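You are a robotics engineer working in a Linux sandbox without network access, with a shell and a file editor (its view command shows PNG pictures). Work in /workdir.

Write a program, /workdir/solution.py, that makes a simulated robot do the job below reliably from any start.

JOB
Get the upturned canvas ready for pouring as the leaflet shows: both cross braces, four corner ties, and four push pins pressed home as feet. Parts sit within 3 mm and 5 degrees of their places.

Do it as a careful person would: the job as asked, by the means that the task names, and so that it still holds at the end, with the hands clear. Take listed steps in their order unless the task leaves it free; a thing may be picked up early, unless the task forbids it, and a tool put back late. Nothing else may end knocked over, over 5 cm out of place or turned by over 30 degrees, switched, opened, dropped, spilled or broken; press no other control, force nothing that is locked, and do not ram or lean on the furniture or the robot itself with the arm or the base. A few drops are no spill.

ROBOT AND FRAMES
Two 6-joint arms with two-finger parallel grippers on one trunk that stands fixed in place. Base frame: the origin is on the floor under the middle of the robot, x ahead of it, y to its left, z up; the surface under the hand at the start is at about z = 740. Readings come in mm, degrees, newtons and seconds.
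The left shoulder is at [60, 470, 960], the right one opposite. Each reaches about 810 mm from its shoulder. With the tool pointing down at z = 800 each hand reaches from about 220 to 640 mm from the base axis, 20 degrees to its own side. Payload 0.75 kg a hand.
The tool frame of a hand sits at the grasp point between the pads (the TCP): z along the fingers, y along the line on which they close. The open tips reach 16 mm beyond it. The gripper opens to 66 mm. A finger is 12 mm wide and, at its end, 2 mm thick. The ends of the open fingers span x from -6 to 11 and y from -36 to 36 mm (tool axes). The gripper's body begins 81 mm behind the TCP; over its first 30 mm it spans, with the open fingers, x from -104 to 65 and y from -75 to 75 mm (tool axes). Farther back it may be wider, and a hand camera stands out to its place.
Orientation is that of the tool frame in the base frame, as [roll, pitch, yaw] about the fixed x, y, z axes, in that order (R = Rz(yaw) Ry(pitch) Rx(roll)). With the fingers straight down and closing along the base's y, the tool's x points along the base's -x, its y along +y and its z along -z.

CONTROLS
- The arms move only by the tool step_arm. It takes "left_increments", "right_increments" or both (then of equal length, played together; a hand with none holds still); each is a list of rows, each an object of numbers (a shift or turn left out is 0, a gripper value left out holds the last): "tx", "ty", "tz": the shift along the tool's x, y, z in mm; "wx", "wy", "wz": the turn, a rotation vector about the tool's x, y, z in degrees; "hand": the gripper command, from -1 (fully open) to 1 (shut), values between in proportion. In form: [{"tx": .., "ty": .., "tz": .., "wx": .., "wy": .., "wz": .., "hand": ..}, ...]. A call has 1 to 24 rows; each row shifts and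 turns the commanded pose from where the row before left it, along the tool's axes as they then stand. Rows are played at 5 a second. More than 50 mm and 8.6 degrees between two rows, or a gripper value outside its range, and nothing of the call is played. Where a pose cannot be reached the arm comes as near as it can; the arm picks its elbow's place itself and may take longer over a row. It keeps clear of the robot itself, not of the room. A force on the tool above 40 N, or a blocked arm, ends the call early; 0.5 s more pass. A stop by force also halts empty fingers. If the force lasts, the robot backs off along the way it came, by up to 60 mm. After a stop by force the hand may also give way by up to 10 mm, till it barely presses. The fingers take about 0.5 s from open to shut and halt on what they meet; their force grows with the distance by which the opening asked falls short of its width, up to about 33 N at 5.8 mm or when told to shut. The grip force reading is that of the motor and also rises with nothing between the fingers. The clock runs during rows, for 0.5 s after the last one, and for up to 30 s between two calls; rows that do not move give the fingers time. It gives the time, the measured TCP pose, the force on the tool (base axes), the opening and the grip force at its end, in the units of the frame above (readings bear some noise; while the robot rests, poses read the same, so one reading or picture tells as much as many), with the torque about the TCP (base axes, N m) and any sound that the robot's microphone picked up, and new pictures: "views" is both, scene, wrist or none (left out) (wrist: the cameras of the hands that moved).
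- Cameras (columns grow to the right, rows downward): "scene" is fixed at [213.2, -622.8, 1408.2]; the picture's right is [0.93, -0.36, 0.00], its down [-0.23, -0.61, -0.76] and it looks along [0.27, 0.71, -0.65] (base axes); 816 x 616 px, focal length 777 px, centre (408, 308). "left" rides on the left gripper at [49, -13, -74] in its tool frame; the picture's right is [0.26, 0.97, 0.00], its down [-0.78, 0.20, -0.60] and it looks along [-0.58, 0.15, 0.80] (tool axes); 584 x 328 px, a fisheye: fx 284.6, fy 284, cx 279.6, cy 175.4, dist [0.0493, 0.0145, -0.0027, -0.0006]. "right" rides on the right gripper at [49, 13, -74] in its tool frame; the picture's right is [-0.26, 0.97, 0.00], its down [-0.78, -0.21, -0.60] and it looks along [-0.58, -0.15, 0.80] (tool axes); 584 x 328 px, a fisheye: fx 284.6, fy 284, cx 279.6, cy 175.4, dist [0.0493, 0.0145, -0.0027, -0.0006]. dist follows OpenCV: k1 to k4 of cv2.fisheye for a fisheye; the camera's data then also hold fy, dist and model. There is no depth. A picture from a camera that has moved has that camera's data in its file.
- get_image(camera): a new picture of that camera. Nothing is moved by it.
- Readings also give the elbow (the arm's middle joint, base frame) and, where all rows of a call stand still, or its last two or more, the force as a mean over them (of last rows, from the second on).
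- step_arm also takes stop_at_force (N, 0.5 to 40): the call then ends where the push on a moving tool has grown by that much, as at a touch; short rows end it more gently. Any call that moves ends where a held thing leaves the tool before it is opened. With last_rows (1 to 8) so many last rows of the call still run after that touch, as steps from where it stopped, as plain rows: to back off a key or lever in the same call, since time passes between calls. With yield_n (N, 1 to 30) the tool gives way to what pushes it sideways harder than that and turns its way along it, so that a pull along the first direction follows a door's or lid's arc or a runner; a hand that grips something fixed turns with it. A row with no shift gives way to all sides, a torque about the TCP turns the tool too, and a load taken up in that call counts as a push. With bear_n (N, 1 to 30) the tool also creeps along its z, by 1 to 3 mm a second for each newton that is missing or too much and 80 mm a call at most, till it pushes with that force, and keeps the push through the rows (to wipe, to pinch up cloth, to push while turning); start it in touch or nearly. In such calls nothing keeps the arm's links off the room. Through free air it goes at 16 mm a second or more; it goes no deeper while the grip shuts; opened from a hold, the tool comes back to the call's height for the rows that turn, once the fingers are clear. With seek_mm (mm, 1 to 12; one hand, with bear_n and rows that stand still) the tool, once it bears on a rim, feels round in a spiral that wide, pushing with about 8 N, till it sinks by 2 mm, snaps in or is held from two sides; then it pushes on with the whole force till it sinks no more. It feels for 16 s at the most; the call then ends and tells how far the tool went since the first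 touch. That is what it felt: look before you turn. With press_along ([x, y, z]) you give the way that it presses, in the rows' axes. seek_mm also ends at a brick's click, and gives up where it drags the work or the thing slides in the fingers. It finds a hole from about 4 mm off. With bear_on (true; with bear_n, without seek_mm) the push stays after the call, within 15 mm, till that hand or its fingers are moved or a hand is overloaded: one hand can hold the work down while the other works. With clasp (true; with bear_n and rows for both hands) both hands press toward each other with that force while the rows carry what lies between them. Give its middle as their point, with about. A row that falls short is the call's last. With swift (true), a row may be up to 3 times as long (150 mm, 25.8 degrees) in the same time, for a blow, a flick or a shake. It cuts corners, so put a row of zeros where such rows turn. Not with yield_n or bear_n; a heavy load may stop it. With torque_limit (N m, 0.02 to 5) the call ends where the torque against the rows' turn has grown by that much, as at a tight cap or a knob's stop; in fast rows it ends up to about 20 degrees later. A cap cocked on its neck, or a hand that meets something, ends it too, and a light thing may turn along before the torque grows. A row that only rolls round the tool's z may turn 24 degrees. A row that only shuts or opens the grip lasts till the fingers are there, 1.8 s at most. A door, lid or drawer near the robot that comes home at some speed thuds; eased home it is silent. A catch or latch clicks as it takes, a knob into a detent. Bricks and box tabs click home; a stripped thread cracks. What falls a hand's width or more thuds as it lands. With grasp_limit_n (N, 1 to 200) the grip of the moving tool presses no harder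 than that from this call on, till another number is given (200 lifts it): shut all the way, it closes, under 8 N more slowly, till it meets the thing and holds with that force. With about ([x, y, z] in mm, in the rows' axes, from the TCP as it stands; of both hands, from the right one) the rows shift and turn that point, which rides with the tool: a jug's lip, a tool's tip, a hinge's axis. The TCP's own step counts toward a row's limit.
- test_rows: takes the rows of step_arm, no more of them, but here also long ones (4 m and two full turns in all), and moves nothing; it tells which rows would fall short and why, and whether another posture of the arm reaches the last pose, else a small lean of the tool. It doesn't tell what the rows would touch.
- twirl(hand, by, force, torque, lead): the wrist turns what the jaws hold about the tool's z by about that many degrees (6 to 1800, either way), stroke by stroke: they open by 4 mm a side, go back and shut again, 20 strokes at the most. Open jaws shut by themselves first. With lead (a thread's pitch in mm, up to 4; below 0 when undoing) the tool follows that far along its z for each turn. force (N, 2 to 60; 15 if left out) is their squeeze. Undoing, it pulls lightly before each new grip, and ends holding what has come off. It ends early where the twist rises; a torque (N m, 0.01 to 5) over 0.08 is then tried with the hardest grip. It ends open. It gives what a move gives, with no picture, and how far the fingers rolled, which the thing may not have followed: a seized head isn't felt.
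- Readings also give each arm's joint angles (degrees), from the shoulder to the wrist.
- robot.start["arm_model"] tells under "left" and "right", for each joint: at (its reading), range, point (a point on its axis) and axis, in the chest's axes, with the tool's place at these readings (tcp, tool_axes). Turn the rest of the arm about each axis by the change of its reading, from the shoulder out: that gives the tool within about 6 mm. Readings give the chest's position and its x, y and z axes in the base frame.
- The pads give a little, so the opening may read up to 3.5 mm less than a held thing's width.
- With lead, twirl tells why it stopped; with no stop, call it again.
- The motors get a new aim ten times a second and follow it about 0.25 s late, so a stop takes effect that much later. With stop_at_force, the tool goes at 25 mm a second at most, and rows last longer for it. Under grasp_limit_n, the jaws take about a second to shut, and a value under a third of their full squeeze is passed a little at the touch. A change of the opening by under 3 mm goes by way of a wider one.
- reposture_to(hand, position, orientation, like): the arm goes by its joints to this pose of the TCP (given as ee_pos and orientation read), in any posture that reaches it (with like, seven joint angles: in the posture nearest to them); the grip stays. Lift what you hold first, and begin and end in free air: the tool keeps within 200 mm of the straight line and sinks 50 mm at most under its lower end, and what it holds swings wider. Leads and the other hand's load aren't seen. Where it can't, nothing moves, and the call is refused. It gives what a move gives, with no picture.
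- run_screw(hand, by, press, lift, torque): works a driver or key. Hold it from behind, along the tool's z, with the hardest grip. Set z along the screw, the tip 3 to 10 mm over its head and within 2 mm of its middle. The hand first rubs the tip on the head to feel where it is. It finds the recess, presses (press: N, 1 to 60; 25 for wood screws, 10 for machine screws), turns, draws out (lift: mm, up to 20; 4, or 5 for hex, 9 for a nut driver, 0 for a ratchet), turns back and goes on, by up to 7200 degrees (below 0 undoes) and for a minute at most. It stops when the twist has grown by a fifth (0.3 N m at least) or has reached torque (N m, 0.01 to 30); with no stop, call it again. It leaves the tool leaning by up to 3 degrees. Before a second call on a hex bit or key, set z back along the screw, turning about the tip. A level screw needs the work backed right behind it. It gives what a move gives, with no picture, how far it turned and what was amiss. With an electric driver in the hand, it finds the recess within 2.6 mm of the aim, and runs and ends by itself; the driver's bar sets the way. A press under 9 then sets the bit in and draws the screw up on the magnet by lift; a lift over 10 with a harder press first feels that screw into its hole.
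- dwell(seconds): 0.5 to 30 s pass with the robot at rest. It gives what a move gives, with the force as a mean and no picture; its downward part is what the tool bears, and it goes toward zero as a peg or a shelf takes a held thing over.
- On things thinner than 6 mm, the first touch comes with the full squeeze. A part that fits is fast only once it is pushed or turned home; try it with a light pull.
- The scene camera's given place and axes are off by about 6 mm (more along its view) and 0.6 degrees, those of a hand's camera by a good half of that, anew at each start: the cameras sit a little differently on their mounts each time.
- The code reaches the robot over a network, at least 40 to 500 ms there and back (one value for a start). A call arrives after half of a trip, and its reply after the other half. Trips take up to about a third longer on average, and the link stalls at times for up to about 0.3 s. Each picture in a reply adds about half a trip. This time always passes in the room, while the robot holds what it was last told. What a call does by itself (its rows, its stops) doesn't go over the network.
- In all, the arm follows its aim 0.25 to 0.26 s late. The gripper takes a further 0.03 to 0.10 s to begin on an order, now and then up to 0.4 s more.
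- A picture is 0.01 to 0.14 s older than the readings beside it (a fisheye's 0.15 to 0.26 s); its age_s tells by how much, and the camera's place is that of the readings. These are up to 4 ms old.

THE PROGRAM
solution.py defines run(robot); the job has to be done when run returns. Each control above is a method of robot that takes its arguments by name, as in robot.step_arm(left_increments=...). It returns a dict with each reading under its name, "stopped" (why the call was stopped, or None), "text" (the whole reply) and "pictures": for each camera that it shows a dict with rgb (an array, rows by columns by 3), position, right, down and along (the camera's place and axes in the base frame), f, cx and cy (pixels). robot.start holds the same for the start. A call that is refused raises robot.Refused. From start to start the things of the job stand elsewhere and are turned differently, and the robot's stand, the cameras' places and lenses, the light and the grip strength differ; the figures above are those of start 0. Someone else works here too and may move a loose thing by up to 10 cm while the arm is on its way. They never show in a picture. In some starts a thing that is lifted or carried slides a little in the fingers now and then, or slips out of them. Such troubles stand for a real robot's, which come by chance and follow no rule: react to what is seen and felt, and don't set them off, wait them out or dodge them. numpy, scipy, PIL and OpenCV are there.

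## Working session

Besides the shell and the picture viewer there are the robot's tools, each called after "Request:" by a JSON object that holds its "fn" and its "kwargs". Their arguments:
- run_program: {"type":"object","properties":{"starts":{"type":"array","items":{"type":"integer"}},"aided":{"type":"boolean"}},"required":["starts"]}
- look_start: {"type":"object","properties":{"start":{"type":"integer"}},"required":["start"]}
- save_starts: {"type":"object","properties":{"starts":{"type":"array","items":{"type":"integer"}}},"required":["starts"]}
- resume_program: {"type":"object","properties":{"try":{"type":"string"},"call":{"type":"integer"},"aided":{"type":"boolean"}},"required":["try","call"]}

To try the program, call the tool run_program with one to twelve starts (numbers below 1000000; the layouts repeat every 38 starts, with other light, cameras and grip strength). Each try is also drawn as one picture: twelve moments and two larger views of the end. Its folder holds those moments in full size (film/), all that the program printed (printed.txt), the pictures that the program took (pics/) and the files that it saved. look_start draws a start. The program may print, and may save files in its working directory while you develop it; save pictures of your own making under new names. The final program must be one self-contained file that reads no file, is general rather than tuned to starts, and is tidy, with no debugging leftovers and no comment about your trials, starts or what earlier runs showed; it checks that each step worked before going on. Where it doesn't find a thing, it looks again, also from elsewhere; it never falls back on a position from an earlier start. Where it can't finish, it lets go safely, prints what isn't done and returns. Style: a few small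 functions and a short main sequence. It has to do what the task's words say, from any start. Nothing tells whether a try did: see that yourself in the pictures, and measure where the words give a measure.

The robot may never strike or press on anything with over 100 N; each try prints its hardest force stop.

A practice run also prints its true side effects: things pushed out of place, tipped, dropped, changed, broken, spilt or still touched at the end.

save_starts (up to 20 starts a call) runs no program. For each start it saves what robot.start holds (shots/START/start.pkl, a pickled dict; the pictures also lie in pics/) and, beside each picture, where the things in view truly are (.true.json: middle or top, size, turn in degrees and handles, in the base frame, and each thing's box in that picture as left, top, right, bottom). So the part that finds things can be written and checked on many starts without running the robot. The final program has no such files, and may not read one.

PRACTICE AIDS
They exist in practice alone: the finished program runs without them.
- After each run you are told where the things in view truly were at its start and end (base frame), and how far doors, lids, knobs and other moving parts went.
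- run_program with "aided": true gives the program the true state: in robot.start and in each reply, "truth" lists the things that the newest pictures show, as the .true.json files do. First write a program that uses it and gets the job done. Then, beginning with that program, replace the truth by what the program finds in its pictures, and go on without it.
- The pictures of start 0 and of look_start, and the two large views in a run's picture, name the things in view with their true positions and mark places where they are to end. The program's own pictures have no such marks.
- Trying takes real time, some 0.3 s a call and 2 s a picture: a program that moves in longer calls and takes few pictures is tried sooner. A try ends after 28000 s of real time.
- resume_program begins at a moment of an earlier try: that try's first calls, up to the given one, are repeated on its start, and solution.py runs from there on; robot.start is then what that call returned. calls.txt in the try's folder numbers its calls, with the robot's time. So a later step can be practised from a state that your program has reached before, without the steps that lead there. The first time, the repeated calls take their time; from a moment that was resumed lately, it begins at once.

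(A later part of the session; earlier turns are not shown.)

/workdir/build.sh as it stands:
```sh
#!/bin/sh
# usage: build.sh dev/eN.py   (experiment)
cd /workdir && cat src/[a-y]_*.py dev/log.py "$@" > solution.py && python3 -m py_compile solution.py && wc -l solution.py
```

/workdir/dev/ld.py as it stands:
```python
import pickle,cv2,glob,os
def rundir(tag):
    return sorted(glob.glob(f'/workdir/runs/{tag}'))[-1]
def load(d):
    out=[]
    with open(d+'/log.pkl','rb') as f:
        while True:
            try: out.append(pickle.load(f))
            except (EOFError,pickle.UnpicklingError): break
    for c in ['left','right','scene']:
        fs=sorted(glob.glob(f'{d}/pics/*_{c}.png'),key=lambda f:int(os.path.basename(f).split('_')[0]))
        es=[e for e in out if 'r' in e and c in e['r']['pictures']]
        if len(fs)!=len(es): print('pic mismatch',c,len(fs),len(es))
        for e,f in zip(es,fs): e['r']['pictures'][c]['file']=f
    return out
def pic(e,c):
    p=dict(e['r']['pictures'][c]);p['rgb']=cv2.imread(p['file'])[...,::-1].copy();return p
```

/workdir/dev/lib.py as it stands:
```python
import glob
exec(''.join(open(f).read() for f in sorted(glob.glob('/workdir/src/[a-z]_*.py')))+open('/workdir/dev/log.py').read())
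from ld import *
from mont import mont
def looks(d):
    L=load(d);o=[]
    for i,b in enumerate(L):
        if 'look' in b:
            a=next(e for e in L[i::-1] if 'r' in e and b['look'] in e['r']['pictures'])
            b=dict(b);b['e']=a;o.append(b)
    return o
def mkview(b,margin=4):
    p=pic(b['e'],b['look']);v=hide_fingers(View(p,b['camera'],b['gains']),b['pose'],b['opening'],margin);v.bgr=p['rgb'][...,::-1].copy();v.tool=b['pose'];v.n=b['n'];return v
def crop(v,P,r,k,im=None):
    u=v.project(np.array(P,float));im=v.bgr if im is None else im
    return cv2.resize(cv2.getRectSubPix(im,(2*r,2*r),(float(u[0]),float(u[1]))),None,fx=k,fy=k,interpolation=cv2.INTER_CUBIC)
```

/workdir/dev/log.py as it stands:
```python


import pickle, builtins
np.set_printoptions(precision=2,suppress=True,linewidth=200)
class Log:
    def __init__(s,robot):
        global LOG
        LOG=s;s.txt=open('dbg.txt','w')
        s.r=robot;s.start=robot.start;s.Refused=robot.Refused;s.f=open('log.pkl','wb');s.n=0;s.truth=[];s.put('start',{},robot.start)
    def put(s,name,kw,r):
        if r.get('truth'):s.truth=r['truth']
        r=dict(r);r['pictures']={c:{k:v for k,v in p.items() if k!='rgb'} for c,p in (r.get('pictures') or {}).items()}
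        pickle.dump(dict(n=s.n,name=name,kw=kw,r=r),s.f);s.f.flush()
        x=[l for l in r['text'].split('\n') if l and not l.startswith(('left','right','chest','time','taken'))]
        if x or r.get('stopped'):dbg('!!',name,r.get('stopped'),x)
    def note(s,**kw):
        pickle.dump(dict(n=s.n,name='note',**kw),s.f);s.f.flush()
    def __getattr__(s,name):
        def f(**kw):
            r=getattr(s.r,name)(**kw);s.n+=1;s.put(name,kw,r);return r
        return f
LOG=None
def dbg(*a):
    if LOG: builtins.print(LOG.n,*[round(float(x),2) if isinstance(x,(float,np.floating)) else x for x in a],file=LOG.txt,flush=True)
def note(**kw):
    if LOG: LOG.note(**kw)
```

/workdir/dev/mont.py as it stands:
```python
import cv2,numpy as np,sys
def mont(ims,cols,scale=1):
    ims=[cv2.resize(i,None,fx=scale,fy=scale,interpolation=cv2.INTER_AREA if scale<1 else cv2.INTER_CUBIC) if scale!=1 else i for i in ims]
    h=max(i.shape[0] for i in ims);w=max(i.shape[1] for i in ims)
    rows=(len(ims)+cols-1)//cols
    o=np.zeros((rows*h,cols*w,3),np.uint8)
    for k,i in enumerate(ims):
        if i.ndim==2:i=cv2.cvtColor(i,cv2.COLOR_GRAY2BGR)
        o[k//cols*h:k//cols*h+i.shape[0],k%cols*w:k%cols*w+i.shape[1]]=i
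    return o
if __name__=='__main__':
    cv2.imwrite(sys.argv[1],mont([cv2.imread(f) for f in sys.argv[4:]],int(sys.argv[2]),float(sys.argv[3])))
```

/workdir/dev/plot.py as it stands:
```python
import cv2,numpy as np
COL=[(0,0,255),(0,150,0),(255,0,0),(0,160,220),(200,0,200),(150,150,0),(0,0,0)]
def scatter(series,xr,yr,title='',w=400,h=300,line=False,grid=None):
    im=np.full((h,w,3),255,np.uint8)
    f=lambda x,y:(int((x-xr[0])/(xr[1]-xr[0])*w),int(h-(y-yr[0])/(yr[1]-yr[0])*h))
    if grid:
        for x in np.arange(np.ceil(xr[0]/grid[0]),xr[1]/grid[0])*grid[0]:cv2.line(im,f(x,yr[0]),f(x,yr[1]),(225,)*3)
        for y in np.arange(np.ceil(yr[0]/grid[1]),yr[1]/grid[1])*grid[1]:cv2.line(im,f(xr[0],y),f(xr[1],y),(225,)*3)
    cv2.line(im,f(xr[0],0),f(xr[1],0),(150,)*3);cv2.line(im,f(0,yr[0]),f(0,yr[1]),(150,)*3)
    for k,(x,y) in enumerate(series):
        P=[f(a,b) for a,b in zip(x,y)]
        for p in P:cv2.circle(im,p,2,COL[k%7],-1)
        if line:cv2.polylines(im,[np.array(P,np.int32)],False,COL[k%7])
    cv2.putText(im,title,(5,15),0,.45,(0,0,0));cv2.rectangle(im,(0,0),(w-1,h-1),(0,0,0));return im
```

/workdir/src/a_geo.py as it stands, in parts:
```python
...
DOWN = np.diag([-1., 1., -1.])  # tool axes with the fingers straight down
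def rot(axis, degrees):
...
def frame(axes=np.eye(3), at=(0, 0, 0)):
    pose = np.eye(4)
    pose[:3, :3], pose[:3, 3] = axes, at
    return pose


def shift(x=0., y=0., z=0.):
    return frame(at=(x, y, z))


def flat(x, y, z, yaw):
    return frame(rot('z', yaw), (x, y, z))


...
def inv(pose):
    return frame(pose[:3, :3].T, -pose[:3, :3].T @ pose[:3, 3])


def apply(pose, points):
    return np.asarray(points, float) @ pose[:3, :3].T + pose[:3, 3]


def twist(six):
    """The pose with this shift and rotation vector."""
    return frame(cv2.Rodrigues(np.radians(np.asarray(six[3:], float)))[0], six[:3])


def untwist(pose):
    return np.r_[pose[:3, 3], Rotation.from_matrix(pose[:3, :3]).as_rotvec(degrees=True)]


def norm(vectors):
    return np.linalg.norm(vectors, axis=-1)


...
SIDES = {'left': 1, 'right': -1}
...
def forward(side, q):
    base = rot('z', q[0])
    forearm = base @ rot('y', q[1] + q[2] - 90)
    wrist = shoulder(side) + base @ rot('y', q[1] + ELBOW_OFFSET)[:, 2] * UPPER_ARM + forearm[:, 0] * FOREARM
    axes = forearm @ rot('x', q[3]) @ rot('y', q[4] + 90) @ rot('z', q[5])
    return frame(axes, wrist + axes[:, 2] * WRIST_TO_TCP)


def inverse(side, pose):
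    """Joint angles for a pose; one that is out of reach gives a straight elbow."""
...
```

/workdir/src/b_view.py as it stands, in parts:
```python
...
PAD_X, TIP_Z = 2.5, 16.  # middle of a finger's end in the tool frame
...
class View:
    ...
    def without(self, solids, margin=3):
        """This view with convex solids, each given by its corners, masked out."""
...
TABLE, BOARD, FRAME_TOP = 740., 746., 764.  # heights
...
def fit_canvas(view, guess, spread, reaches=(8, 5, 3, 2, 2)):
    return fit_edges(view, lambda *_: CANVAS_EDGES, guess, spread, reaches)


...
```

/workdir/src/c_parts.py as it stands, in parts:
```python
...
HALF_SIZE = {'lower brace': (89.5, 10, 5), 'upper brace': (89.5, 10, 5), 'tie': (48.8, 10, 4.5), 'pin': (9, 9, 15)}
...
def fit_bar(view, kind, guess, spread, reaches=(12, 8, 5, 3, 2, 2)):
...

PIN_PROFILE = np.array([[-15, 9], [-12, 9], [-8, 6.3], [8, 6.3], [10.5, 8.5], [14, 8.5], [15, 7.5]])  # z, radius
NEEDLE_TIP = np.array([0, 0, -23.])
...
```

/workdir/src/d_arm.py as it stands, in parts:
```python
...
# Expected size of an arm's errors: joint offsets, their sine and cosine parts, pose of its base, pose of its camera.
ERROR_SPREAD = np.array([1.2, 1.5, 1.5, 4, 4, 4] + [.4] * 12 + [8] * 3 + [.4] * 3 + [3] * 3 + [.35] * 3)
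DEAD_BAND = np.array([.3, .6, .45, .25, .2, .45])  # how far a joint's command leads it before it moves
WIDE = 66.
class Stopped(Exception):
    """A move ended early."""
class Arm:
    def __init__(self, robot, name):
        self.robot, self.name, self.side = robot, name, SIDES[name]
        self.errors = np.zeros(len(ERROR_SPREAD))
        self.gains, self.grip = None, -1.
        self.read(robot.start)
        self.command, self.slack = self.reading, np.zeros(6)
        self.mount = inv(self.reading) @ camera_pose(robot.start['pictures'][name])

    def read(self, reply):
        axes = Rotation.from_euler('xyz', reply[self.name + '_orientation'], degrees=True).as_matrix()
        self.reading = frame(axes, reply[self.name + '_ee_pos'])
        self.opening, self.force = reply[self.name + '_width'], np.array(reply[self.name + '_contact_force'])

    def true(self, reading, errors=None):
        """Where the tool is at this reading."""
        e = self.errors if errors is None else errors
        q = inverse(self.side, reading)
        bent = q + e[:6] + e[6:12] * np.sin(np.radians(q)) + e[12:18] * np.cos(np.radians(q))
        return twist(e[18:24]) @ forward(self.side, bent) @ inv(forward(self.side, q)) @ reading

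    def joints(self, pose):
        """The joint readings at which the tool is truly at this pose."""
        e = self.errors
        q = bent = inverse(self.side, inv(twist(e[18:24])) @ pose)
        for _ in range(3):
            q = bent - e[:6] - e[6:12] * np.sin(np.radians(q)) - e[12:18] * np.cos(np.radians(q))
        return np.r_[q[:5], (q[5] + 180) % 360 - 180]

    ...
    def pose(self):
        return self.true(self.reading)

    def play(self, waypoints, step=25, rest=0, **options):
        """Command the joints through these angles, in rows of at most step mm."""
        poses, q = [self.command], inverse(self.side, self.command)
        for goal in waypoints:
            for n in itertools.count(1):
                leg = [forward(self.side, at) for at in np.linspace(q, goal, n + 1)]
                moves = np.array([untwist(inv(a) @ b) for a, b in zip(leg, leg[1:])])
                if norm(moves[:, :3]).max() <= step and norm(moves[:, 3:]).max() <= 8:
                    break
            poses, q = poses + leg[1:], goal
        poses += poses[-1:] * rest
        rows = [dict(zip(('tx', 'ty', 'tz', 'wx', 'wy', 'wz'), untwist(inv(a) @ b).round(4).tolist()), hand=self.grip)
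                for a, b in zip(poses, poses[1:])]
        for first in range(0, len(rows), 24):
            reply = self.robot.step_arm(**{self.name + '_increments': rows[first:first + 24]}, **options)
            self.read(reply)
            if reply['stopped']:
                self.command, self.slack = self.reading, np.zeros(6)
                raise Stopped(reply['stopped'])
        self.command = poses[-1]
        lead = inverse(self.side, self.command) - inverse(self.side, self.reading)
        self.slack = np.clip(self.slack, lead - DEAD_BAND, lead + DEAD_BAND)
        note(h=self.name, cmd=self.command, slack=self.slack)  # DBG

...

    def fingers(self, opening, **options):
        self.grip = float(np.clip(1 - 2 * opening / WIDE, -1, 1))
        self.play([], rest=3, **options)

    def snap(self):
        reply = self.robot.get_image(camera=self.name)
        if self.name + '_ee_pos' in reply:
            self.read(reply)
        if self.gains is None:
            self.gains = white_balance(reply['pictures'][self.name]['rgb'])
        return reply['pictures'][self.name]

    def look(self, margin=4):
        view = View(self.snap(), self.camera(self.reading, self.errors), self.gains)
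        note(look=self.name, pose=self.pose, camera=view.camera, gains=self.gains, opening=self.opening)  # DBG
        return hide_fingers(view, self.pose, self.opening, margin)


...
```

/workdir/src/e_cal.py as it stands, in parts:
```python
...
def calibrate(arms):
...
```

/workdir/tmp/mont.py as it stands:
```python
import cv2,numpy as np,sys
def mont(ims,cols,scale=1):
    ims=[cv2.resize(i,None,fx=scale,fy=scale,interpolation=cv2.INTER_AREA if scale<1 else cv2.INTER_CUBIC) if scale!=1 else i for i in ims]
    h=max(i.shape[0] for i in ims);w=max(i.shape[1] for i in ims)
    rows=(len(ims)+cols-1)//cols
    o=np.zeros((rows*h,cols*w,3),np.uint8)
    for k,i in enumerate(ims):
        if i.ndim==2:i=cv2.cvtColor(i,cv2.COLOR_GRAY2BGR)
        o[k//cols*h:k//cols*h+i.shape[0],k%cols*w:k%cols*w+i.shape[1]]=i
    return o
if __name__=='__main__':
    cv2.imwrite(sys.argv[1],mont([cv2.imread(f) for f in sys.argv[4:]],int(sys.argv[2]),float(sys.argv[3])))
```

```bash
cd /workdir; cat runs/010_start16/dbg.txt
```

```text
6 ty 0.02 1.73 [ 0.94  0.4   2.09 -0.    0.3  -0.1 ] | 0.29 [ 0.69 -0.42 -1.19 -0.1  -0.1   0.1 ]
8 ty 0.04 2.11 [ 0.24  0.21  1.1   0.    0.2  -0.  ] | 0.67 [ 0.14  0.18 -0.3   0.09 -0.21  0.5 ]
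10 ty 0.07 3.55 [ 0.08  3.18  0.2   0.   -0.    0.1 ] | 1.15 [-0.35 -0.18 -0.5  -0.01 -0.31  1.  ]
11 ty 0.14 3.46 [ 0.46  2.62 -0.    0.    0.1  -0.  ] | 1.06 [ 1.07 -0.14 -0.4  -0.    0.29  0.7 ]
12 ty 0.26 6.24 [-0.03  7.39  0.1   0.    0.    0.  ] | 1.78 [-0.62  0.15 -0.3  -0.11 -0.22  1.5 ]
13 ty 0.55 13.2 [ 0.88 14.02 -0.3   0.1   0.1  -0.  ] | 3.46 [ 0.23 -0.01 -0.4   0.08  0.16  3.4 ]
17 tz 0.02 1.73 [1.15 0.74 2.79 0.   0.4  0.  ] | 0.29 [-1.64  0.15 -0.28  0.    0.    0.  ]
19 tz 0.04 2.11 [ 0.49 -0.16  0.7   0.1   0.1  -0.  ] | 0.67 [ 1.   -0.07 -0.25 -0.1   0.5   0.  ]
21 tz 0.07 3.55 [-1.04  0.6   1.3   0.   -0.3   0.  ] | 1.15 [-0.37  0.4   0.28 -0.01  0.9   0.11]
22 tz 0.14 3.46 [-0.9   0.19  3.01 -0.1  -0.1  -0.1 ] | 1.06 [ 0.63  0.33 -0.05 -0.    1.1   0.01]
23 tz 0.26 6.24 [0.2  0.04 6.4  0.   0.   0.  ] | 1.78 [-0.16  0.37  0.29  0.11  1.7  -0.09]
24 tz 0.55 13.2 [-0.21 -0.03 14.3   0.    0.    0.  ] | 3.46 [-0.15 -0.29 -0.52 -0.08  3.2  -0.07]
25 !! test_rows None ['every row is in reach']
25 every row is in reach
```

```bash
cd /workdir/dev && cat > i1.py <<'E'
from lib import *
from plot import *
def jac(side,q):
    T=forward(side,q);o=[]
    for d in np.eye(6)*.01:
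        U=forward(side,q+d);o.append(np.r_[(U[:3,3]-T[:3,3])/1000,Rotation.from_matrix(U[:3,:3]@T[:3,:3].T).as_rotvec()]/np.radians(.01))
    return np.array(o).T
S=[]
for t in ['008_start5','008_start16']:
  L=load(rundir(t))
  for key in [('left',0),('right',10)]:
    h=key[0];s=SIDES[h];X=[];Y=[];D=[]
    for i,e in enumerate(L):
        if e.get('ident')==key:
            r=next(x for x in L[i::-1] if 'r' in x)['r'];c=next(x for x in L[i::-1] if 'cmd' in x)['cmd']
            T=frame(Rotation.from_euler('xyz',r[h+'_orientation'],degrees=True).as_matrix(),r[h+'_ee_pos']);q=inverse(s,T)
            X.append(inverse(s,c)-q);Y.append(-jac(s,q).T@np.r_[r[h+'_contact_force'],r[h+'_ft_torque']]);D.append(e['dq'])
    X=np.array(X);Y=np.array(Y);S.append((X,Y,np.array(D)))
    dx=np.diff(X,axis=0);dy=np.diff(Y,axis=0);k=(dx*dy).sum(0)/(dx*dx).sum(0)
    print('Nm/deg',k,'res',(dy-k*dx).std(0),'range',Y.min(0),Y.max(0))
ims=[scatter([(a[:,j],b[:,j]) for a,b,c in S],(-2,2),(-3,3) if j<3 else (-1,1),f'j{j}',450,300,grid=(.2,.5)) for j in range(6)]
cv2.imwrite('../tmp/a.png',mont(ims,3))
E
python3 i1.py
```

```text
Nm/deg [ 0.18  0.33  1.81 -0.07  0.74  0.07] res [0.31 0.66 0.79 0.13 0.66 0.05] range [-0.89 -1.01 -1.61 -0.41 -1.02 -0.09] [0.75 0.91 1.52 0.22 0.86 0.09]
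Nm/deg [0.12 0.38 1.   0.13 0.59 0.08] res [0.38 0.57 0.85 0.13 0.6  0.05] range [-0.67 -1.46 -2.08 -0.24 -1.42 -0.09] [0.72 1.11 1.4  0.23 1.08 0.08]
Nm/deg [0.18 0.59 2.03 0.05 0.81 0.1 ] res [0.38 0.66 0.64 0.15 0.62 0.05] range [-0.56 -1.07 -1.33 -0.22 -0.74 -0.09] [0.86 0.88 1.68 0.33 1.11 0.08]
Nm/deg [ 0.56  0.44  2.18 -0.05  0.14  0.07] res [0.42 0.65 0.73 0.15 0.7  0.05] range [-0.83 -1.35 -1.56 -0.28 -0.9  -0.09] [0.8  1.27 1.78 0.24 1.19 0.08]
```

View /workdir/tmp/a.png

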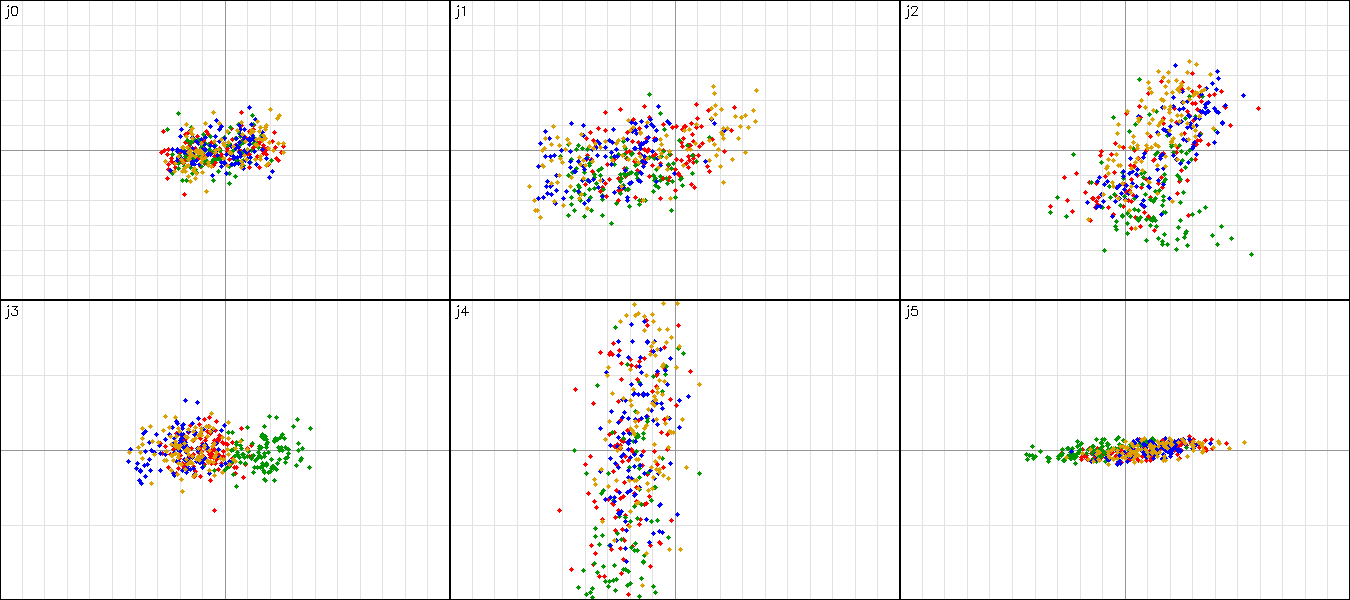

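```bash
cd /workdir && python3 - <<'E'
import re
s=open('src/d_arm.py').read()
a=s.index('    def play(');b=s.index('    def fingers(')
s=s[:a]+'''    def rows(self, waypoints, step, rest):
        poses, q = [forward(self.side, self.aim)], self.aim
        for goal in waypoints:
            for n in itertools.count(1):
                leg = [forward(self.side, at) for at in np.linspace(q, goal, n + 1)]
                moves = np.array([untwist(inv(a) @ b) for a, b in zip(leg, leg[1:])])
                if norm(moves[:, :3]).max() <= step and norm(moves[:, 3:]).max() <= 8:
                    break
            poses, q = poses + leg[1:], goal
        poses += poses[-1:] * rest
        return [dict(zip(('tx', 'ty', 'tz', 'wx', 'wy', 'wz'), untwist(inv(a) @ b).round(4).tolist()), hand=self.grip)
                for a, b in zip(poses, poses[1:])]

    def play(self, waypoints, step=25, rest=0, touching=False, **options):
        """Aim the joints through these angles, in rows of at most step mm."""
        rows = self.rows(waypoints, step, rest)
        for first in range(0, len(rows), 24):
            reply = self.robot.step_arm(**{self.name + '_increments': rows[first:first + 24]}, **options)
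            self.read(reply)
            if reply['stopped']:
                self.aim = self.q
                raise Stopped(reply['stopped'])
        self.aim = waypoints[-1] if len(waypoints) else self.aim
        if not touching:
            self.aim = self.q + np.clip(self.aim - self.q, -DEAD_BAND, DEAD_BAND)
        note(h=self.name, aim=self.aim, q=self.q, pose=self.pose, force=self.force)  # DBG

    def jacobian(self, point):
        """How a point of the tool moves per degree of each joint."""
        moved = np.array([apply(self.true(forward(self.side, self.q + d)), point) for d in np.eye(7, 6) * .01])
        return (moved[:6] - moved[6]).T / .01

    def settle(self, goal, point=(PAD_X, 0, TIP_Z), level=.5, height=1., turn=1., yaw=None, tries=20):
        """Bring a point of the tool to within level and height (mm) and turn (degrees) of a pose."""
        stuck = np.zeros(6)
        for k in range(tries):
            miss = apply(goal, point) - apply(self.pose, point)
            twisted = untwist(goal @ inv(self.pose))[3:]
            note(settle=k, miss=np.r_[miss, twisted], q=self.q, lead=self.aim - self.q, level=level)  # DBG
            leaning, turned = norm(twisted[:2]) > turn, abs(twisted[2]) > (yaw or turn)
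            if norm(miss[:2]) < level and abs(miss[2]) < height and not leaning and not turned:
                return True
            need, slopes = self.joints(goal) - self.q, self.jacobian(point)
            if not leaning and norm(miss) < 4:
                need[3:] = 0, 0, twisted[2] / self.pose[2, 2] * turned
            if abs(miss[2]) < height / 2:
                need[:3] = np.insert(np.linalg.solve(slopes[:2, [0, 2]], (miss - slopes[:, 3:] @ need[3:])[:2]), 1, 0)
            else:
                need[:3] = np.linalg.solve(slopes[:, :3], miss - slopes[:, 3:] @ need[3:])
            active = abs(need) > np.r_[.4 * level / norm(slopes.T[:3]), .15, .15, .05]
            way, before = np.sign(need) * active, self.q
            free_play = np.maximum(.75 * DEAD_BAND - way * (self.aim - self.q), 0)
            relax = .3 * (self.q - self.aim) * ~active
            self.play([self.aim + way * (free_play + .75 * abs(need) + .04 * stuck) + relax], step=4, touching=k > 0)
            stuck = np.minimum(stuck + 1, 3) * active * (way * (self.q - before) < .25 * abs(need))
        return False

'''+s[b:]
s=s.replace("self.command, self.slack = self.reading, np.zeros(6)\n        self.mount","self.aim = self.q\n        self.mount")
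s=s.replace("""        self.opening, self.force =""","""        self.q = inverse(self.side, self.reading)
        self.opening, self.force =""")
s=s.replace("[8] * 3 + [.4] * 3","[15] * 3 + [.4] * 3").replace("[.3, .6, .45, .25, .2, .45]","[.35, .8, .4, .25, .25, .45]")
s=s.replace("""        if self.name + '_ee_pos' in reply:
            self.read(reply)
""","")
open('src/d_arm.py','w').write(s)
s=open('src/c_parts.py').read()
s=s.replace("[[-15, 9], [-12, 9], [-8, 6.3], [8, 6.3], [10.5, 8.5], [14, 8.5], [15, 7.5]]","[[-14.7, 8.9], [-12.1, 8.9], [-7.5, 6], [7.4, 6.1], [10.8, 8.4], [13.3, 8.4], [14.7, 7.8]]")
open('src/c_parts.py','w').write(s)
s=open('dev/log.py').read()
s=s.replace("s.n=0;","s.n=0;s.t=0;").replace("        r=dict(r);","        s.t=r.get('time_s',s.t);r=dict(r);").replace("builtins.print(LOG.n,","builtins.print(f'{LOG.n} {LOG.t:.0f}s',")
s+='''def checkpoint(name,arms,**kw):
    pickle.dump(dict(n=LOG.n,arms=[{k:v for k,v in a.__dict__.items() if k!='robot'} for a in arms],**kw),open(f'ck_{name}.pkl','wb'));dbg('CHECKPOINT',name)
def restore(run,name,robot):
    import glob
    d=pickle.load(open(sorted(glob.glob(f'/workdir/runs/{run}*/ck_{name}.pkl'))[-1],'rb'));arms=[]
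    for x in d['arms']:
        a=Arm.__new__(Arm);a.__dict__.update(x);a.robot=robot;arms.append(a)
    LOG.n=d['n'];return arms,d
def truth(name=''):
    return [(t['centre'],t.get('yaw'),t.get('tilt')) for t in LOG.truth if name in t['name']]
'''
open('dev/log.py','w').write(s)
E
cat > dev/x.py <<'E'
def boxc(kind,pose):return apply(pose,np.array(list(itertools.product((-1,1),repeat=3)))*HALF_SIZE[kind])
def line(a,g,step=20,**kw):
    p=a.pose;d=untwist(inv(p)@g);n=int(norm(d[:3])//25)+1
    a.play([a.joints(p@twist(d*k/n)) for k in range(1,n+1)],step=step,**kw)
def goto(a,g,h=45):
    a.play([a.joints(shift(z=h)@a.pose),a.joints(shift(z=h)@g),a.joints(g)],step=30)
def pick_bar(a,kind,P,off,pitch=0):
    G=shift(off,0,-HALF_SIZE[kind][2]+2+4.5*np.sin(np.radians(abs(pitch))))@frame(rot('y',-pitch)@DOWN)@shift(-PAD_X,0,-TIP_Z)
    a.grip=1-2*40/66
    goto(a,shift(z=22)@P@G);a.settle(shift(z=22)@P@G,level=2,height=3,turn=2)
    f=fit_bar(a.look(),kind,P,[4,4,.7,.5,.5,4]);dbg('seen',f.matched,f.share,untwist(inv(P)@f.pose));P=f.pose
    line(a,shift(z=3)@P@G,8);a.settle(P@G,level=.8,height=.8)
    a.fingers(0);a.play([],rest=2);dbg('closed',a.opening,untwist(inv(P@G)@a.pose))
    held=inv(a.pose)@P
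    line(a,shift(z=45)@a.pose,10)
    f=fit_bar(a.look(),kind,a.pose@held,[2,2,2,3,3,2],(8,5,3,2,2));dbg('held',a.opening,f.matched,f.share,untwist(inv(a.pose@held)@f.pose),untwist(G@inv(a.pose)@f.pose))
    return inv(a.pose)@f.pose
def both(a,kind,held,C):
    v=a.look()
    f=fit_bar(v,kind,a.pose@held,[1,1,1,2,2,1],(5,3,2,2))
    c=fit_canvas(v.without([boxc(kind,f.pose)]),C,[3,3,1,.3,.3,2]);dbg('look',f.matched,f.share,untwist(inv(a.pose@held)@f.pose),'canvas',c.matched,c.share,untwist(inv(C)@c.pose))
    return inv(a.pose)@f.pose,c.pose
E
cat > dev/e5.py <<'E'
def run(robot):
    robot=Log(robot);T=robot.start['truth']
    L,R=arms=[Arm(robot,n) for n in SIDES]
    C=calibrate(arms)
    W=C@inv(flat(435,52,FRAME_TOP,0))
    checkpoint('cal',arms,C=C,W=W)
    a=L;kind='lower brace'
    held=pick_bar(a,kind,W@flat(435,198,751,0),-45)
    S=flat(0,0,-5,-90)
    goto(a,shift(z=22)@C@S@inv(held));a.settle(shift(z=15)@C@S@inv(held),level=1,height=1.5)
    held,C=both(a,kind,held,C)
    checkpoint('hover',arms,C=C,W=W,held=held)
    for h in (12,11):
        ok=a.settle(shift(z=h)@C@S@inv(held),held[:3,3],level=.25,height=.7,turn=.5,yaw=.15)
        held,C=both(a,kind,held,C);dbg(ok,'rel',untwist(inv(C@S)@a.pose@held))
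    for k in range(14):
        a.play([a.aim+a.joints(shift(z=-1.5)@a.pose)-a.q],step=1,touching=True);dbg('rel',untwist(inv(C@S)@a.pose@held),a.force)
    held,C=both(a,kind,held,C);dbg('rel',untwist(inv(C@S)@a.pose@held),truth('brace'),truth('canvas'))
    robot.get_image(camera='scene')
E
./build.sh dev/x.py dev/e5.py
```

```text
685 solution.py
```

Request:
{"fn": "run_program", "kwargs": {"starts": [16], "aided": true}}

```text
start 16: the program ran to its end; ended at 195 s after 115 calls; force stops 0; side effects: prep brace1 is still touched; picture: runs/011_start16/film.png
truly, at the start (base frame, mm): upturned canvas middle [435.0, 52.0, 759.0], turned -90.0 degrees; cross brace middle [435.0, 198.0, 751.0], turned 180.0 degrees; cross brace middle [435.0, 246.0, 751.0], turned 180.0 degrees; corner tie middle [309.0, -162.0, 750.0], turned -122.0 degrees; corner tie middle [409.0, -146.0, 750.0], turned -92.0 degrees; corner tie middle [461.0, -146.0, 750.0], turned -89.0 degrees; corner tie middle [513.0, -146.0, 750.0], turned -94.0 degrees; red push pin middle [268.0, 136.0, 749.0], turned 136.0 degrees; red push pin middle [409.0, 296.0, 767.0], turned 90.0 degrees; red push pin middle [294.0, 275.0, 751.0], turned -77.0 degrees; red push pin middle [582.0, 172.0, 749.0], turned 176.0 degrees; prep board middle [435.0, 52.0, 748.0], turned -90.0 degrees; yellow t-shirt middle [412.0, 430.0, 763.0], its own corners (two of the hem, then the upper outer ends) [[321.0, 439.0, 742.0], [370.0, 361.0, 755.0], [437.0, 329.0, 751.0], [410.0, 537.0, 741.0]], the middle of its top edge [503.0, 366.0, 754.0], 24% lying open; purple t-shirt middle [399.0, -347.0, 761.0], its own corners (two of the hem, then the upper outer ends) [[356.0, -355.0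, 745.0], [342.0, -328.0, 742.0], [385.0, -392.0, 741.0], [342.0, -274.0, 741.0]], the middle of its top edge [438.0, -358.0, 746.0], 27% lying open; leaflet middle [693.0, 52.0, 873.0], turned -90.0 degrees
truly, at the end (base frame, mm): upturned canvas middle [435.0, 52.0, 758.0], turned -90.0 degrees; cross brace middle [442.0, 48.0, 768.0], turned 90.0 degrees; cross brace middle [435.0, 246.0, 751.0], turned 180.0 degrees; corner tie middle [309.0, -162.0, 750.0], turned -122.0 degrees; corner tie middle [409.0, -146.0, 750.0], turned -92.0 degrees; corner tie middle [461.0, -146.0, 750.0], turned -89.0 degrees; corner tie middle [513.0, -146.0, 750.0], turned -94.0 degrees; red push pin middle [268.0, 136.0, 749.0], turned 136.0 degrees; red push pin middle [293.0, 276.0, 751.0], turned -78.0 degrees; red push pin middle [582.0, 172.0, 749.0], turned 176.0 degrees; prep board middle [435.0, 52.0, 748.0], turned -90.0 degrees; purple t-shirt middle [399.0, -347.0, 761.0], its own corners (two of the hem, then the upper outer ends) [[356.0, -355.0, 745.0], [342.0, -328.0, 742.0], [385.0, -392.0, 741.0], [342.0, -274.0, 741.0]], the middle of its top edge [438.0, -358.0, 746.0], 27% lying open; leaflet middle [693.0, 52.0, 873.0], turned -90.0 degrees; teal paint jar middle [350.0, -550.0, 772.0], turned -100.0 degrees; gold paint jar middle [335.0, -635.0, 772.0], turned -83.0 degrees; pink paint jar middle [425.0, -615.0, 772.0], turned -87.0 degrees
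```

```bash
cd /workdir; grep -v ' cal' runs/011_start16/dbg.txt; grep CHECK runs/011_start16/dbg.txt; ls runs/011_start16/pics/*png | tail -8
```

```text
40 101s left [ 0.28  0.25 -0.15 -3.87 -4.35 -3.24] [-2.89  2.19  2.65 -0.09  0.18  0.05 -0.93 -4.6  -1.06  0.05  0.06  0.03]
40 101s right [-0.58  0.41 -0.4  -1.85  0.52  3.34] [ 2.88 -2.19 -5.42 -0.26 -0.27 -0.05 -0.06 -2.19  5.06 -0.08 -0.17 -0.09]
44 107s seen 172 0.82 [-1.18  0.86 -0.63  0.2   0.66  0.14]
51 116s closed 18.7 [-0.31 -0.36 -0.32  0.42 -0.13  0.02]
53 118s held 18.7 104 0.83 [ 0.3  -0.78  0.18 -0.37 -0.03  0.06] [-0.04 -0.3  -0.25  0.05  0.1   0.09]
57 126s look 100 0.79 [ 0.19 -0.02 -0.2  -0.31 -0.2  -0.04] canvas 167 0.91 [-0.06  0.51 -0.2  -0.06 -0.05 -0.08]
57 126s CHECKPOINT hover
78 151s look 88 0.7 [ 0.04  0.09 -0.34  0.24  0.16 -0.01] canvas 165 0.9 [ 0.03 -0.01 -0.15 -0.    0.06  0.1 ]
78 151s False rel [-1.79 -0.44 10.5  -0.05  0.07 -0.03]
99 176s look 98 0.78 [-0.08 -0.01  0.11  0.13  0.29  0.11] canvas 164 0.89 [-0.36  0.06 -0.11  0.02 -0.07 -0.1 ]
99 176s False rel [-0.25  0.91 10.76 -0.01 -0.06  0.29]
100 178s rel [ 0.26  1.62 11.48  0.08 -0.17  0.38] [ 2.  -1.2 -1.3]
101 179s rel [ 0.67  2.06 11.8   0.17 -0.27  0.38] [-0.8  0.6 -1.8]
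102 181s rel [ 1.48  2.96 12.16  0.46 -0.49  0.38] [ 1.1 -0.6 -1.4]
103 182s rel [ 1.9   3.47 12.69  0.56 -0.69  0.28] [-0.7  0.   0.1]
104 183s rel [ 1.58  3.98 12.78  0.57 -0.69  0.28] [-1.9  1.7  0.8]
105 184s rel [ 2.2   4.87 13.33  0.76 -0.91  0.28] [ 0.4 -0.9  0.9]
106 186s rel [ 2.19  4.97 13.33  0.76 -0.91  0.27] [-1.8  1.9  1. ]
107 187s rel [ 2.91  5.76 13.37  0.95 -1.12  0.28] [-0.5 -0.6  0.3]
108 188s rel [ 3.1   5.96 13.27  0.95 -1.12  0.28] [-3.2  3.   1.3]
109 189s rel [ 3.1   6.06 12.87  0.95 -1.12  0.28] [-3.3  2.9  1.4]
110 190s rel [ 3.1   6.21 12.28  0.95 -1.21  0.29] [-2.6  3.5  2.1]
111 192s rel [ 3.19  6.53 11.49  1.05 -1.22  0.29] [-3.8  2.7  2.3]
112 193s rel [ 3.49  6.98 11.41  1.15 -1.32  0.3 ] [-2.2  2.2  4.3]
113 194s rel [ 3.89  6.88 10.31  1.15 -1.32  0.3 ] [-3.5  3.2  3.5]
114 194s look 80 0.64 [-0.23 -0.29 -0.23 -0.07  0.65 -0.24] canvas 173 0.91 [ 0.07 -0.06 -1.42  0.04  0.01  0.03]
114 194s rel [ 3.61  6.52 11.5   1.09 -0.71  0.04] [([442.0, 48.0, 768.0], 90.0, 1), ([435.0, 246.0, 751.0], 180.0, 180)] [([435.0, 52.0, 758.0], -90.0, 0)]
40 101s CHECKPOINT cal
57 126s CHECKPOINT hover
runs/011_start16/pics/051_right.png
runs/011_start16/pics/058_left.png
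runs/011_start16/pics/068_left.png
runs/011_start16/pics/074_left.png
runs/011_start16/pics/098_left.png
runs/011_start16/pics/122_left.png
runs/011_start16/pics/138_left.png
runs/011_start16/pics/140_scene.png
```

```bash
cd /workdir/dev && cat > st.py <<'E'
from lib import *
import sys
L=load(rundir(sys.argv[1]));a,b=int(sys.argv[2]),int(sys.argv[3])
pq=pa=None;m=None
for e in L:
    if 'settle' in e:m=e
    if 'aim' in e:
        if a<=e['n']<=b:print(e['n'],m['miss'] if m else '','daim',e['aim']-pa,'dq',e['q']-pq,'lead',e['aim']-e['q'])
        pq,pa=e['q'],e['aim'];m=None
E
python3 st.py 011* 58 113 | sed 's/  */ /g;s/0\././g'
```

```text
58 [-.38 -.15 -1.56 -.14 -.76 -.12] daim [-.15 -.97 .68 .5 -.78 -.47] dq [-.22 . .4 .31 -1.05 -.34] lead [-.32 -.8 .4 .24 -.25 -.2 ]
59 [-.79 1.68 .25 .12 -.1 -.12] daim [ .63 .24 .23 -.07 .08 .06] dq [ .14 -.08 .47 .03 -.1 -.1 ] lead [ .17 -.48 .16 .14 -.07 -.04]
60 [-.46 -.77 1.91 -.1 -.29 -.35] daim [-.49 -.28 .18 -.04 .02 .64] dq [ .02 -.09 .23 -.09 -.18 .64] lead [-.33 -.67 .1 .19 .13 -.04]
61 [ .35 -.97 2.12 -.02 -.32 .23] daim [-.08 -.15 -.43 -.06 -.04 -.48] dq [-.16 .02 -.04 .14 .02 -.2 ] lead [-.26 -.84 -.28 -. .07 -.31]
62 [ 1.01 -.18 2.21 -.11 -.23 .24] daim [ .56 -.21 .59 . -.02 -.21] dq [ .13 -.03 .03 -.16 .18 -.21] lead [ .16 -1.02 .28 .16 -.13 -.31]
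63 [ .7 -1.18 2.03 -.13 -.46 -.17] daim [-.45 -.16 -.72 -.05 .04 .77] dq [-.04 -.16 .03 .21 -.11 -. ] lead [-.24 -1.02 -.47 -.1 .02 .47]
64 [ .05 -.88 .7 -.1 -.16 -.05] daim [-.07 .31 -.12 .03 -.01 -.14] dq [ .01 -.04 -.01 -.08 -.02 .04] lead [-.31 -.67 -.59 .01 .03 .29]
65 [ .04 -.56 .19 . -.17 -.05] daim [-.07 .2 -.14 -. -.01 -.09] dq [-.14 -.01 -.04 .05 -.17 -.05] lead [-.24 -.46 -.69 -.04 .19 .25]
66 [ .32 .87 -.15 .12 .02 .06] daim [ .57 .14 1.05 .01 -.06 -.08] dq [ .2 -.05 .34 -.1 -.01 .21] lead [ .13 -.27 .01 .07 .15 -.03]
67 [ .48 -1.47 1.11 -.01 -.24 .03] daim [-.44 .89 -.51 -.02 -.04 .01] dq [ .02 -.08 .15 -.01 -.21 .02] lead [-.34 .7 -.64 .06 .31 -.04]
68 [ .23 -1.45 .99 .09 -.15 .03] daim [-.1 .05 -.21 -.02 -.09 .01] dq [-.1 .24 -.34 -.06 .32 .03] lead [-.34 .51 -.51 .1 -.1 -.06]
69 [ 1.1 -.66 1.71 -.02 -.34 .13] daim [ .63 -1.18 -.12 -.03 .03 .02] dq [ .04 .09 -.34 .06 .02 .14] lead [ .25 -.76 -.29 .01 -.09 -.18]
70 [-.36 .05 .88 .1 -.14 .25] daim [-.53 -.17 .72 -. .03 -.35] dq [ . -.05 .11 -.03 -.03 -.39] lead [-.29 -.88 .32 .04 -.04 -.14]
71 [-.36 -.14 .88 .1 -.18 -.15] daim [-.06 -.1 .07 -.01 .01 .59] dq [-.01 -.06 .14 -.06 -.01 .1 ] lead [-.34 -.92 .25 .09 -.01 .35]
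72 [ .32 -.34 .99 .09 -.27 -.06] daim [ .1 -.06 -.57 -.03 . -.1 ] dq [-.04 -.01 -.01 .17 .14 .1 ] lead [-.2 -.97 -.31 -.11 -.15 .14]
73 [ .62 -.78 1.01 -.11 -.24 .15] daim [-.07 -.05 -.12 .03 .04 -.04] dq [-.01 -.02 -.31 -.02 .18 .02] lead [-.26 -1.01 -.12 -.06 -.29 .08]
74 [-.08 .15 -.72 .01 -.15 .17] daim [ .08 1.66 .04 .02 .09 -.54] dq [-.01 -.06 .14 -.07 -.63 -.29] lead [-.17 .71 -.23 .03 .42 -.17]
75 [-1.24 1.63 -.91 .44 .18 -.13] daim [ .45 -1.45 .85 -.01 -.13 .05] dq [-.01 .21 .35 -.01 .08 -.05] lead [ .29 -.95 .27 .03 .21 -.07]
76 [ .96 -.46 3.1 -.01 -.27 -.18] daim [ .07 -.31 -.08 -.01 -.06 .54] dq [ .21 -.31 .3 -.22 -.21 .39] lead [ .15 -.95 -.11 .24 .36 .09]
77 [ .1 -1.31 1.38 .28 -.26 -.09] daim [-.48 -.05 -.3 -.07 -.11 -.03] dq [-.02 .01 -.06 .09 .26 -.05] lead [-.31 -1.01 -.34 .08 -.01 .11]
79 [ .4 -1.81 .5 -.08 -.05 .03] daim [-.07 1.71 -.14 -.02 . -.03] dq [-.07 .15 -.08 -.07 -.14 .14] lead [-.31 .55 -.4 .12 .14 -.07]
80 [ .85 -.79 1.49 .02 -.04 .22] daim [ .09 -1.21 -.14 -.04 -.04 -.43] dq [-. .07 -.27 .03 .15 -.4 ] lead [-.21 -.73 -.27 .06 -.05 -.11]
81 [-.03 -.28 .87 .04 .01 -.16] daim [-.06 -.11 .08 -.02 .02 .56] dq [-.02 -.06 .06 -.06 -.09 .29] lead [-.25 -.78 -.25 .1 .05 .17]
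82 [.37 .13 .56 .13 .03 .13] daim [ .54 -.05 .07 -.03 -.02 -.05] dq [ .02 -.01 -.03 .16 .02 .07] lead [ .27 -.82 -.14 -.09 .01 .05]
83 [-.15 -.29 .36 .04 .15 .25] daim [-.56 -.08 .47 .03 -. -.57] dq [-.04 -.07 .18 .02 -.3 -.55] lead [-.25 -.83 .14 -.08 .31 .03]
84 [-.47 .14 .53 .16 .29 -.26] daim [-.02 -.08 .24 .02 -.09 .5 ] dq [ .03 -.05 .05 -.2 .21 .2 ] lead [-.3 -.87 .33 .14 . .34]
85 [ .54 -.26 .36 .13 . -.17] daim [ .62 1.49 -.73 -.04 -. .13] dq [ .02 .04 -.16 -.08 -.25 .36] lead [ .3 .59 -.24 .18 .25 .1 ]
86 [-.43 .99 -.29 .45 .22 .13] daim [ .03 -.18 .67 -.05 -.07 -.03] dq [ .07 .05 .04 .1 .27 -.08] lead [ .26 .36 .4 .02 -.09 .15]
87 [-.24 -.67 .57 .13 .03 .03] daim [-.57 -.99 -.76 -.01 .03 -.05] dq [-.03 .05 -.13 -.02 -.06 -.02] lead [-.28 -.68 -.24 .03 -. .12]
88 [-.56 .15 .34 .24 .12 .04] daim [-.02 .2 .6 -.01 . -.04] dq [-.07 -.07 .12 -.08 -.11 -.04] lead [-.23 -.4 .24 .11 .1 .13]
89 [.14 .78 .13 .34 .11 .03] daim [ .54 .12 .12 -.03 -.03 -.04] dq [ .07 .03 .09 -.12 .02 .2 ] lead [ .24 -.31 .27 .2 .05 -.12]
90 [ .51 .07 .86 .32 -.07 .11] daim [ .05 -.36 -.08 -.06 -.02 .03] dq [ .06 .01 -.01 .01 .14 -.04] lead [ .23 -.67 .19 .13 -.11 -.04]
91 [ .35 -.75 .98 .21 -.16 .01] daim [-.51 -.07 -.58 -.04 .03 .01] dq [ .02 -.12 .02 -.11 -.09 -.13] lead [-.31 -.61 -.41 .2 .02 .1 ]
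92 [-.15 -.21 -.25 .42 -.1 -.19] daim [-.05 .18 -.06 -.06 -.01 .38] dq [-.09 . -.03 .09 -.07 .28] lead [-.27 -.43 -.44 .05 .08 .2 ]
93 [ .26 .49 -.36 .43 .03 .22] daim [ .56 1.04 .77 -.01 -.03 -.7 ] dq [ .17 .01 -.11 -.02 .11 -.21] lead [ .12 .6 .44 .05 -.05 -.29]
94 [-1.29 -.51 -.76 .43 .01 -.17] daim [-.47 .05 .07 -.02 .02 .76] dq [ .02 .01 .1 -.07 -.02 -.06] lead [-.37 .64 .41 .11 -.02 .53]
95 [-.96 -.81 -.25 .42 -.1 -.28] daim [-.12 -.19 -.72 -.03 . .25] dq [-.14 .17 -.02 .08 .1 .52] lead [-.36 .28 -.29 . -.11 .26]
96 [ .86 -.66 1.4 .2 -.22 .41] daim [ .11 -.95 -.08 -. .03 -.9 ] dq [-. .02 -.05 -.06 -.08 -.48] lead [-.25 -.69 -.32 .06 -. -.17]
97 [ .26 -.13 1.27 .31 -.18 -.09] daim [ .07 -.15 .65 -.02 . .05] dq [-.01 -.03 .02 -.08 .09 -.08] lead [-.16 -.81 .31 .12 -.09 -.03]
98 [ .71 -.12 1.08 .3 -.29 -.2 ] daim [ .46 -.13 -.66 -.04 .03 .52] dq [ .06 . -.13 .15 -.03 .11] lead [ .25 -.94 -.22 -.06 -.03 .37]
100 daim [ . .15 .02 -. -.17 . ] dq [ .02 .01 -.15 -.02 . -.07] lead [ .23 -.8 -.06 -.04 -.21 .44]
101 daim [ . .15 .02 -. -.17 . ] dq [ .01 -.01 -.04 -.01 -.1 .01] lead [ .23 -.65 .01 -.03 -.28 .43]
102 daim [ . .15 .02 -. -.17 . ] dq [-.01 -.04 .05 .05 -.36 -.03] lead [ .24 -.46 -.02 -.08 -.08 .45]
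103 daim [ . .15 .03 -. -.17 . ] dq [ .04 -.06 .03 -.08 -.19 .17] lead [ .2 -.26 -.03 .01 -.06 .28]
104 daim [ . .14 .03 -. -.17 . ] dq [ .06 .02 -.06 . .04 .06] lead [ .14 -.14 .06 . -.27 .22]
105 daim [ . .14 .03 -. -.17 . ] dq [ .03 -.03 -.01 -.02 -.24 .04] lead [ .12 .04 .1 .03 -.2 .19]
106 daim [ . .14 .03 -. -.17 . ] dq [ .01 .02 -.03 . .01 .01] lead [ .11 .17 .16 .03 -.38 .18]
107 daim [ . .14 .03 -. -.17 . ] dq [ .01 .02 -. -.02 -.3 .02] lead [ .1 .3 .19 .05 -.25 .16]
108 daim [ . .14 .03 -. -.17 . ] dq [ . .07 -.12 -. .05 . ] lead [ .1 .37 .33 .05 -.47 .16]
109 daim [ . .14 .03 -. -.17 . ] dq [ .01 .05 -.02 . -.03 .01] lead [ .09 .46 .38 .05 -.61 .16]
110 daim [ . .14 .03 -. -.17 . ] dq [ .04 .03 .08 -.08 -.17 .06] lead [ .06 .57 .33 .13 -.61 .1 ]
111 daim [ . .15 .02 -. -.17 . ] dq [-.01 .08 .01 .07 -.16 -.04] lead [ .07 .64 .35 .05 -.61 .14]
112 daim [ . .15 .02 -. -.17 . ] dq [ .01 .02 . -.01 -.16 .02] lead [ .05 .77 .37 .07 -.62 .13]
113 daim [ . .15 .02 -. -.17 . ] dq [-.04 .15 -.07 . -.08 -.04] lead [ .09 .76 .47 .06 -.71 .17]
```

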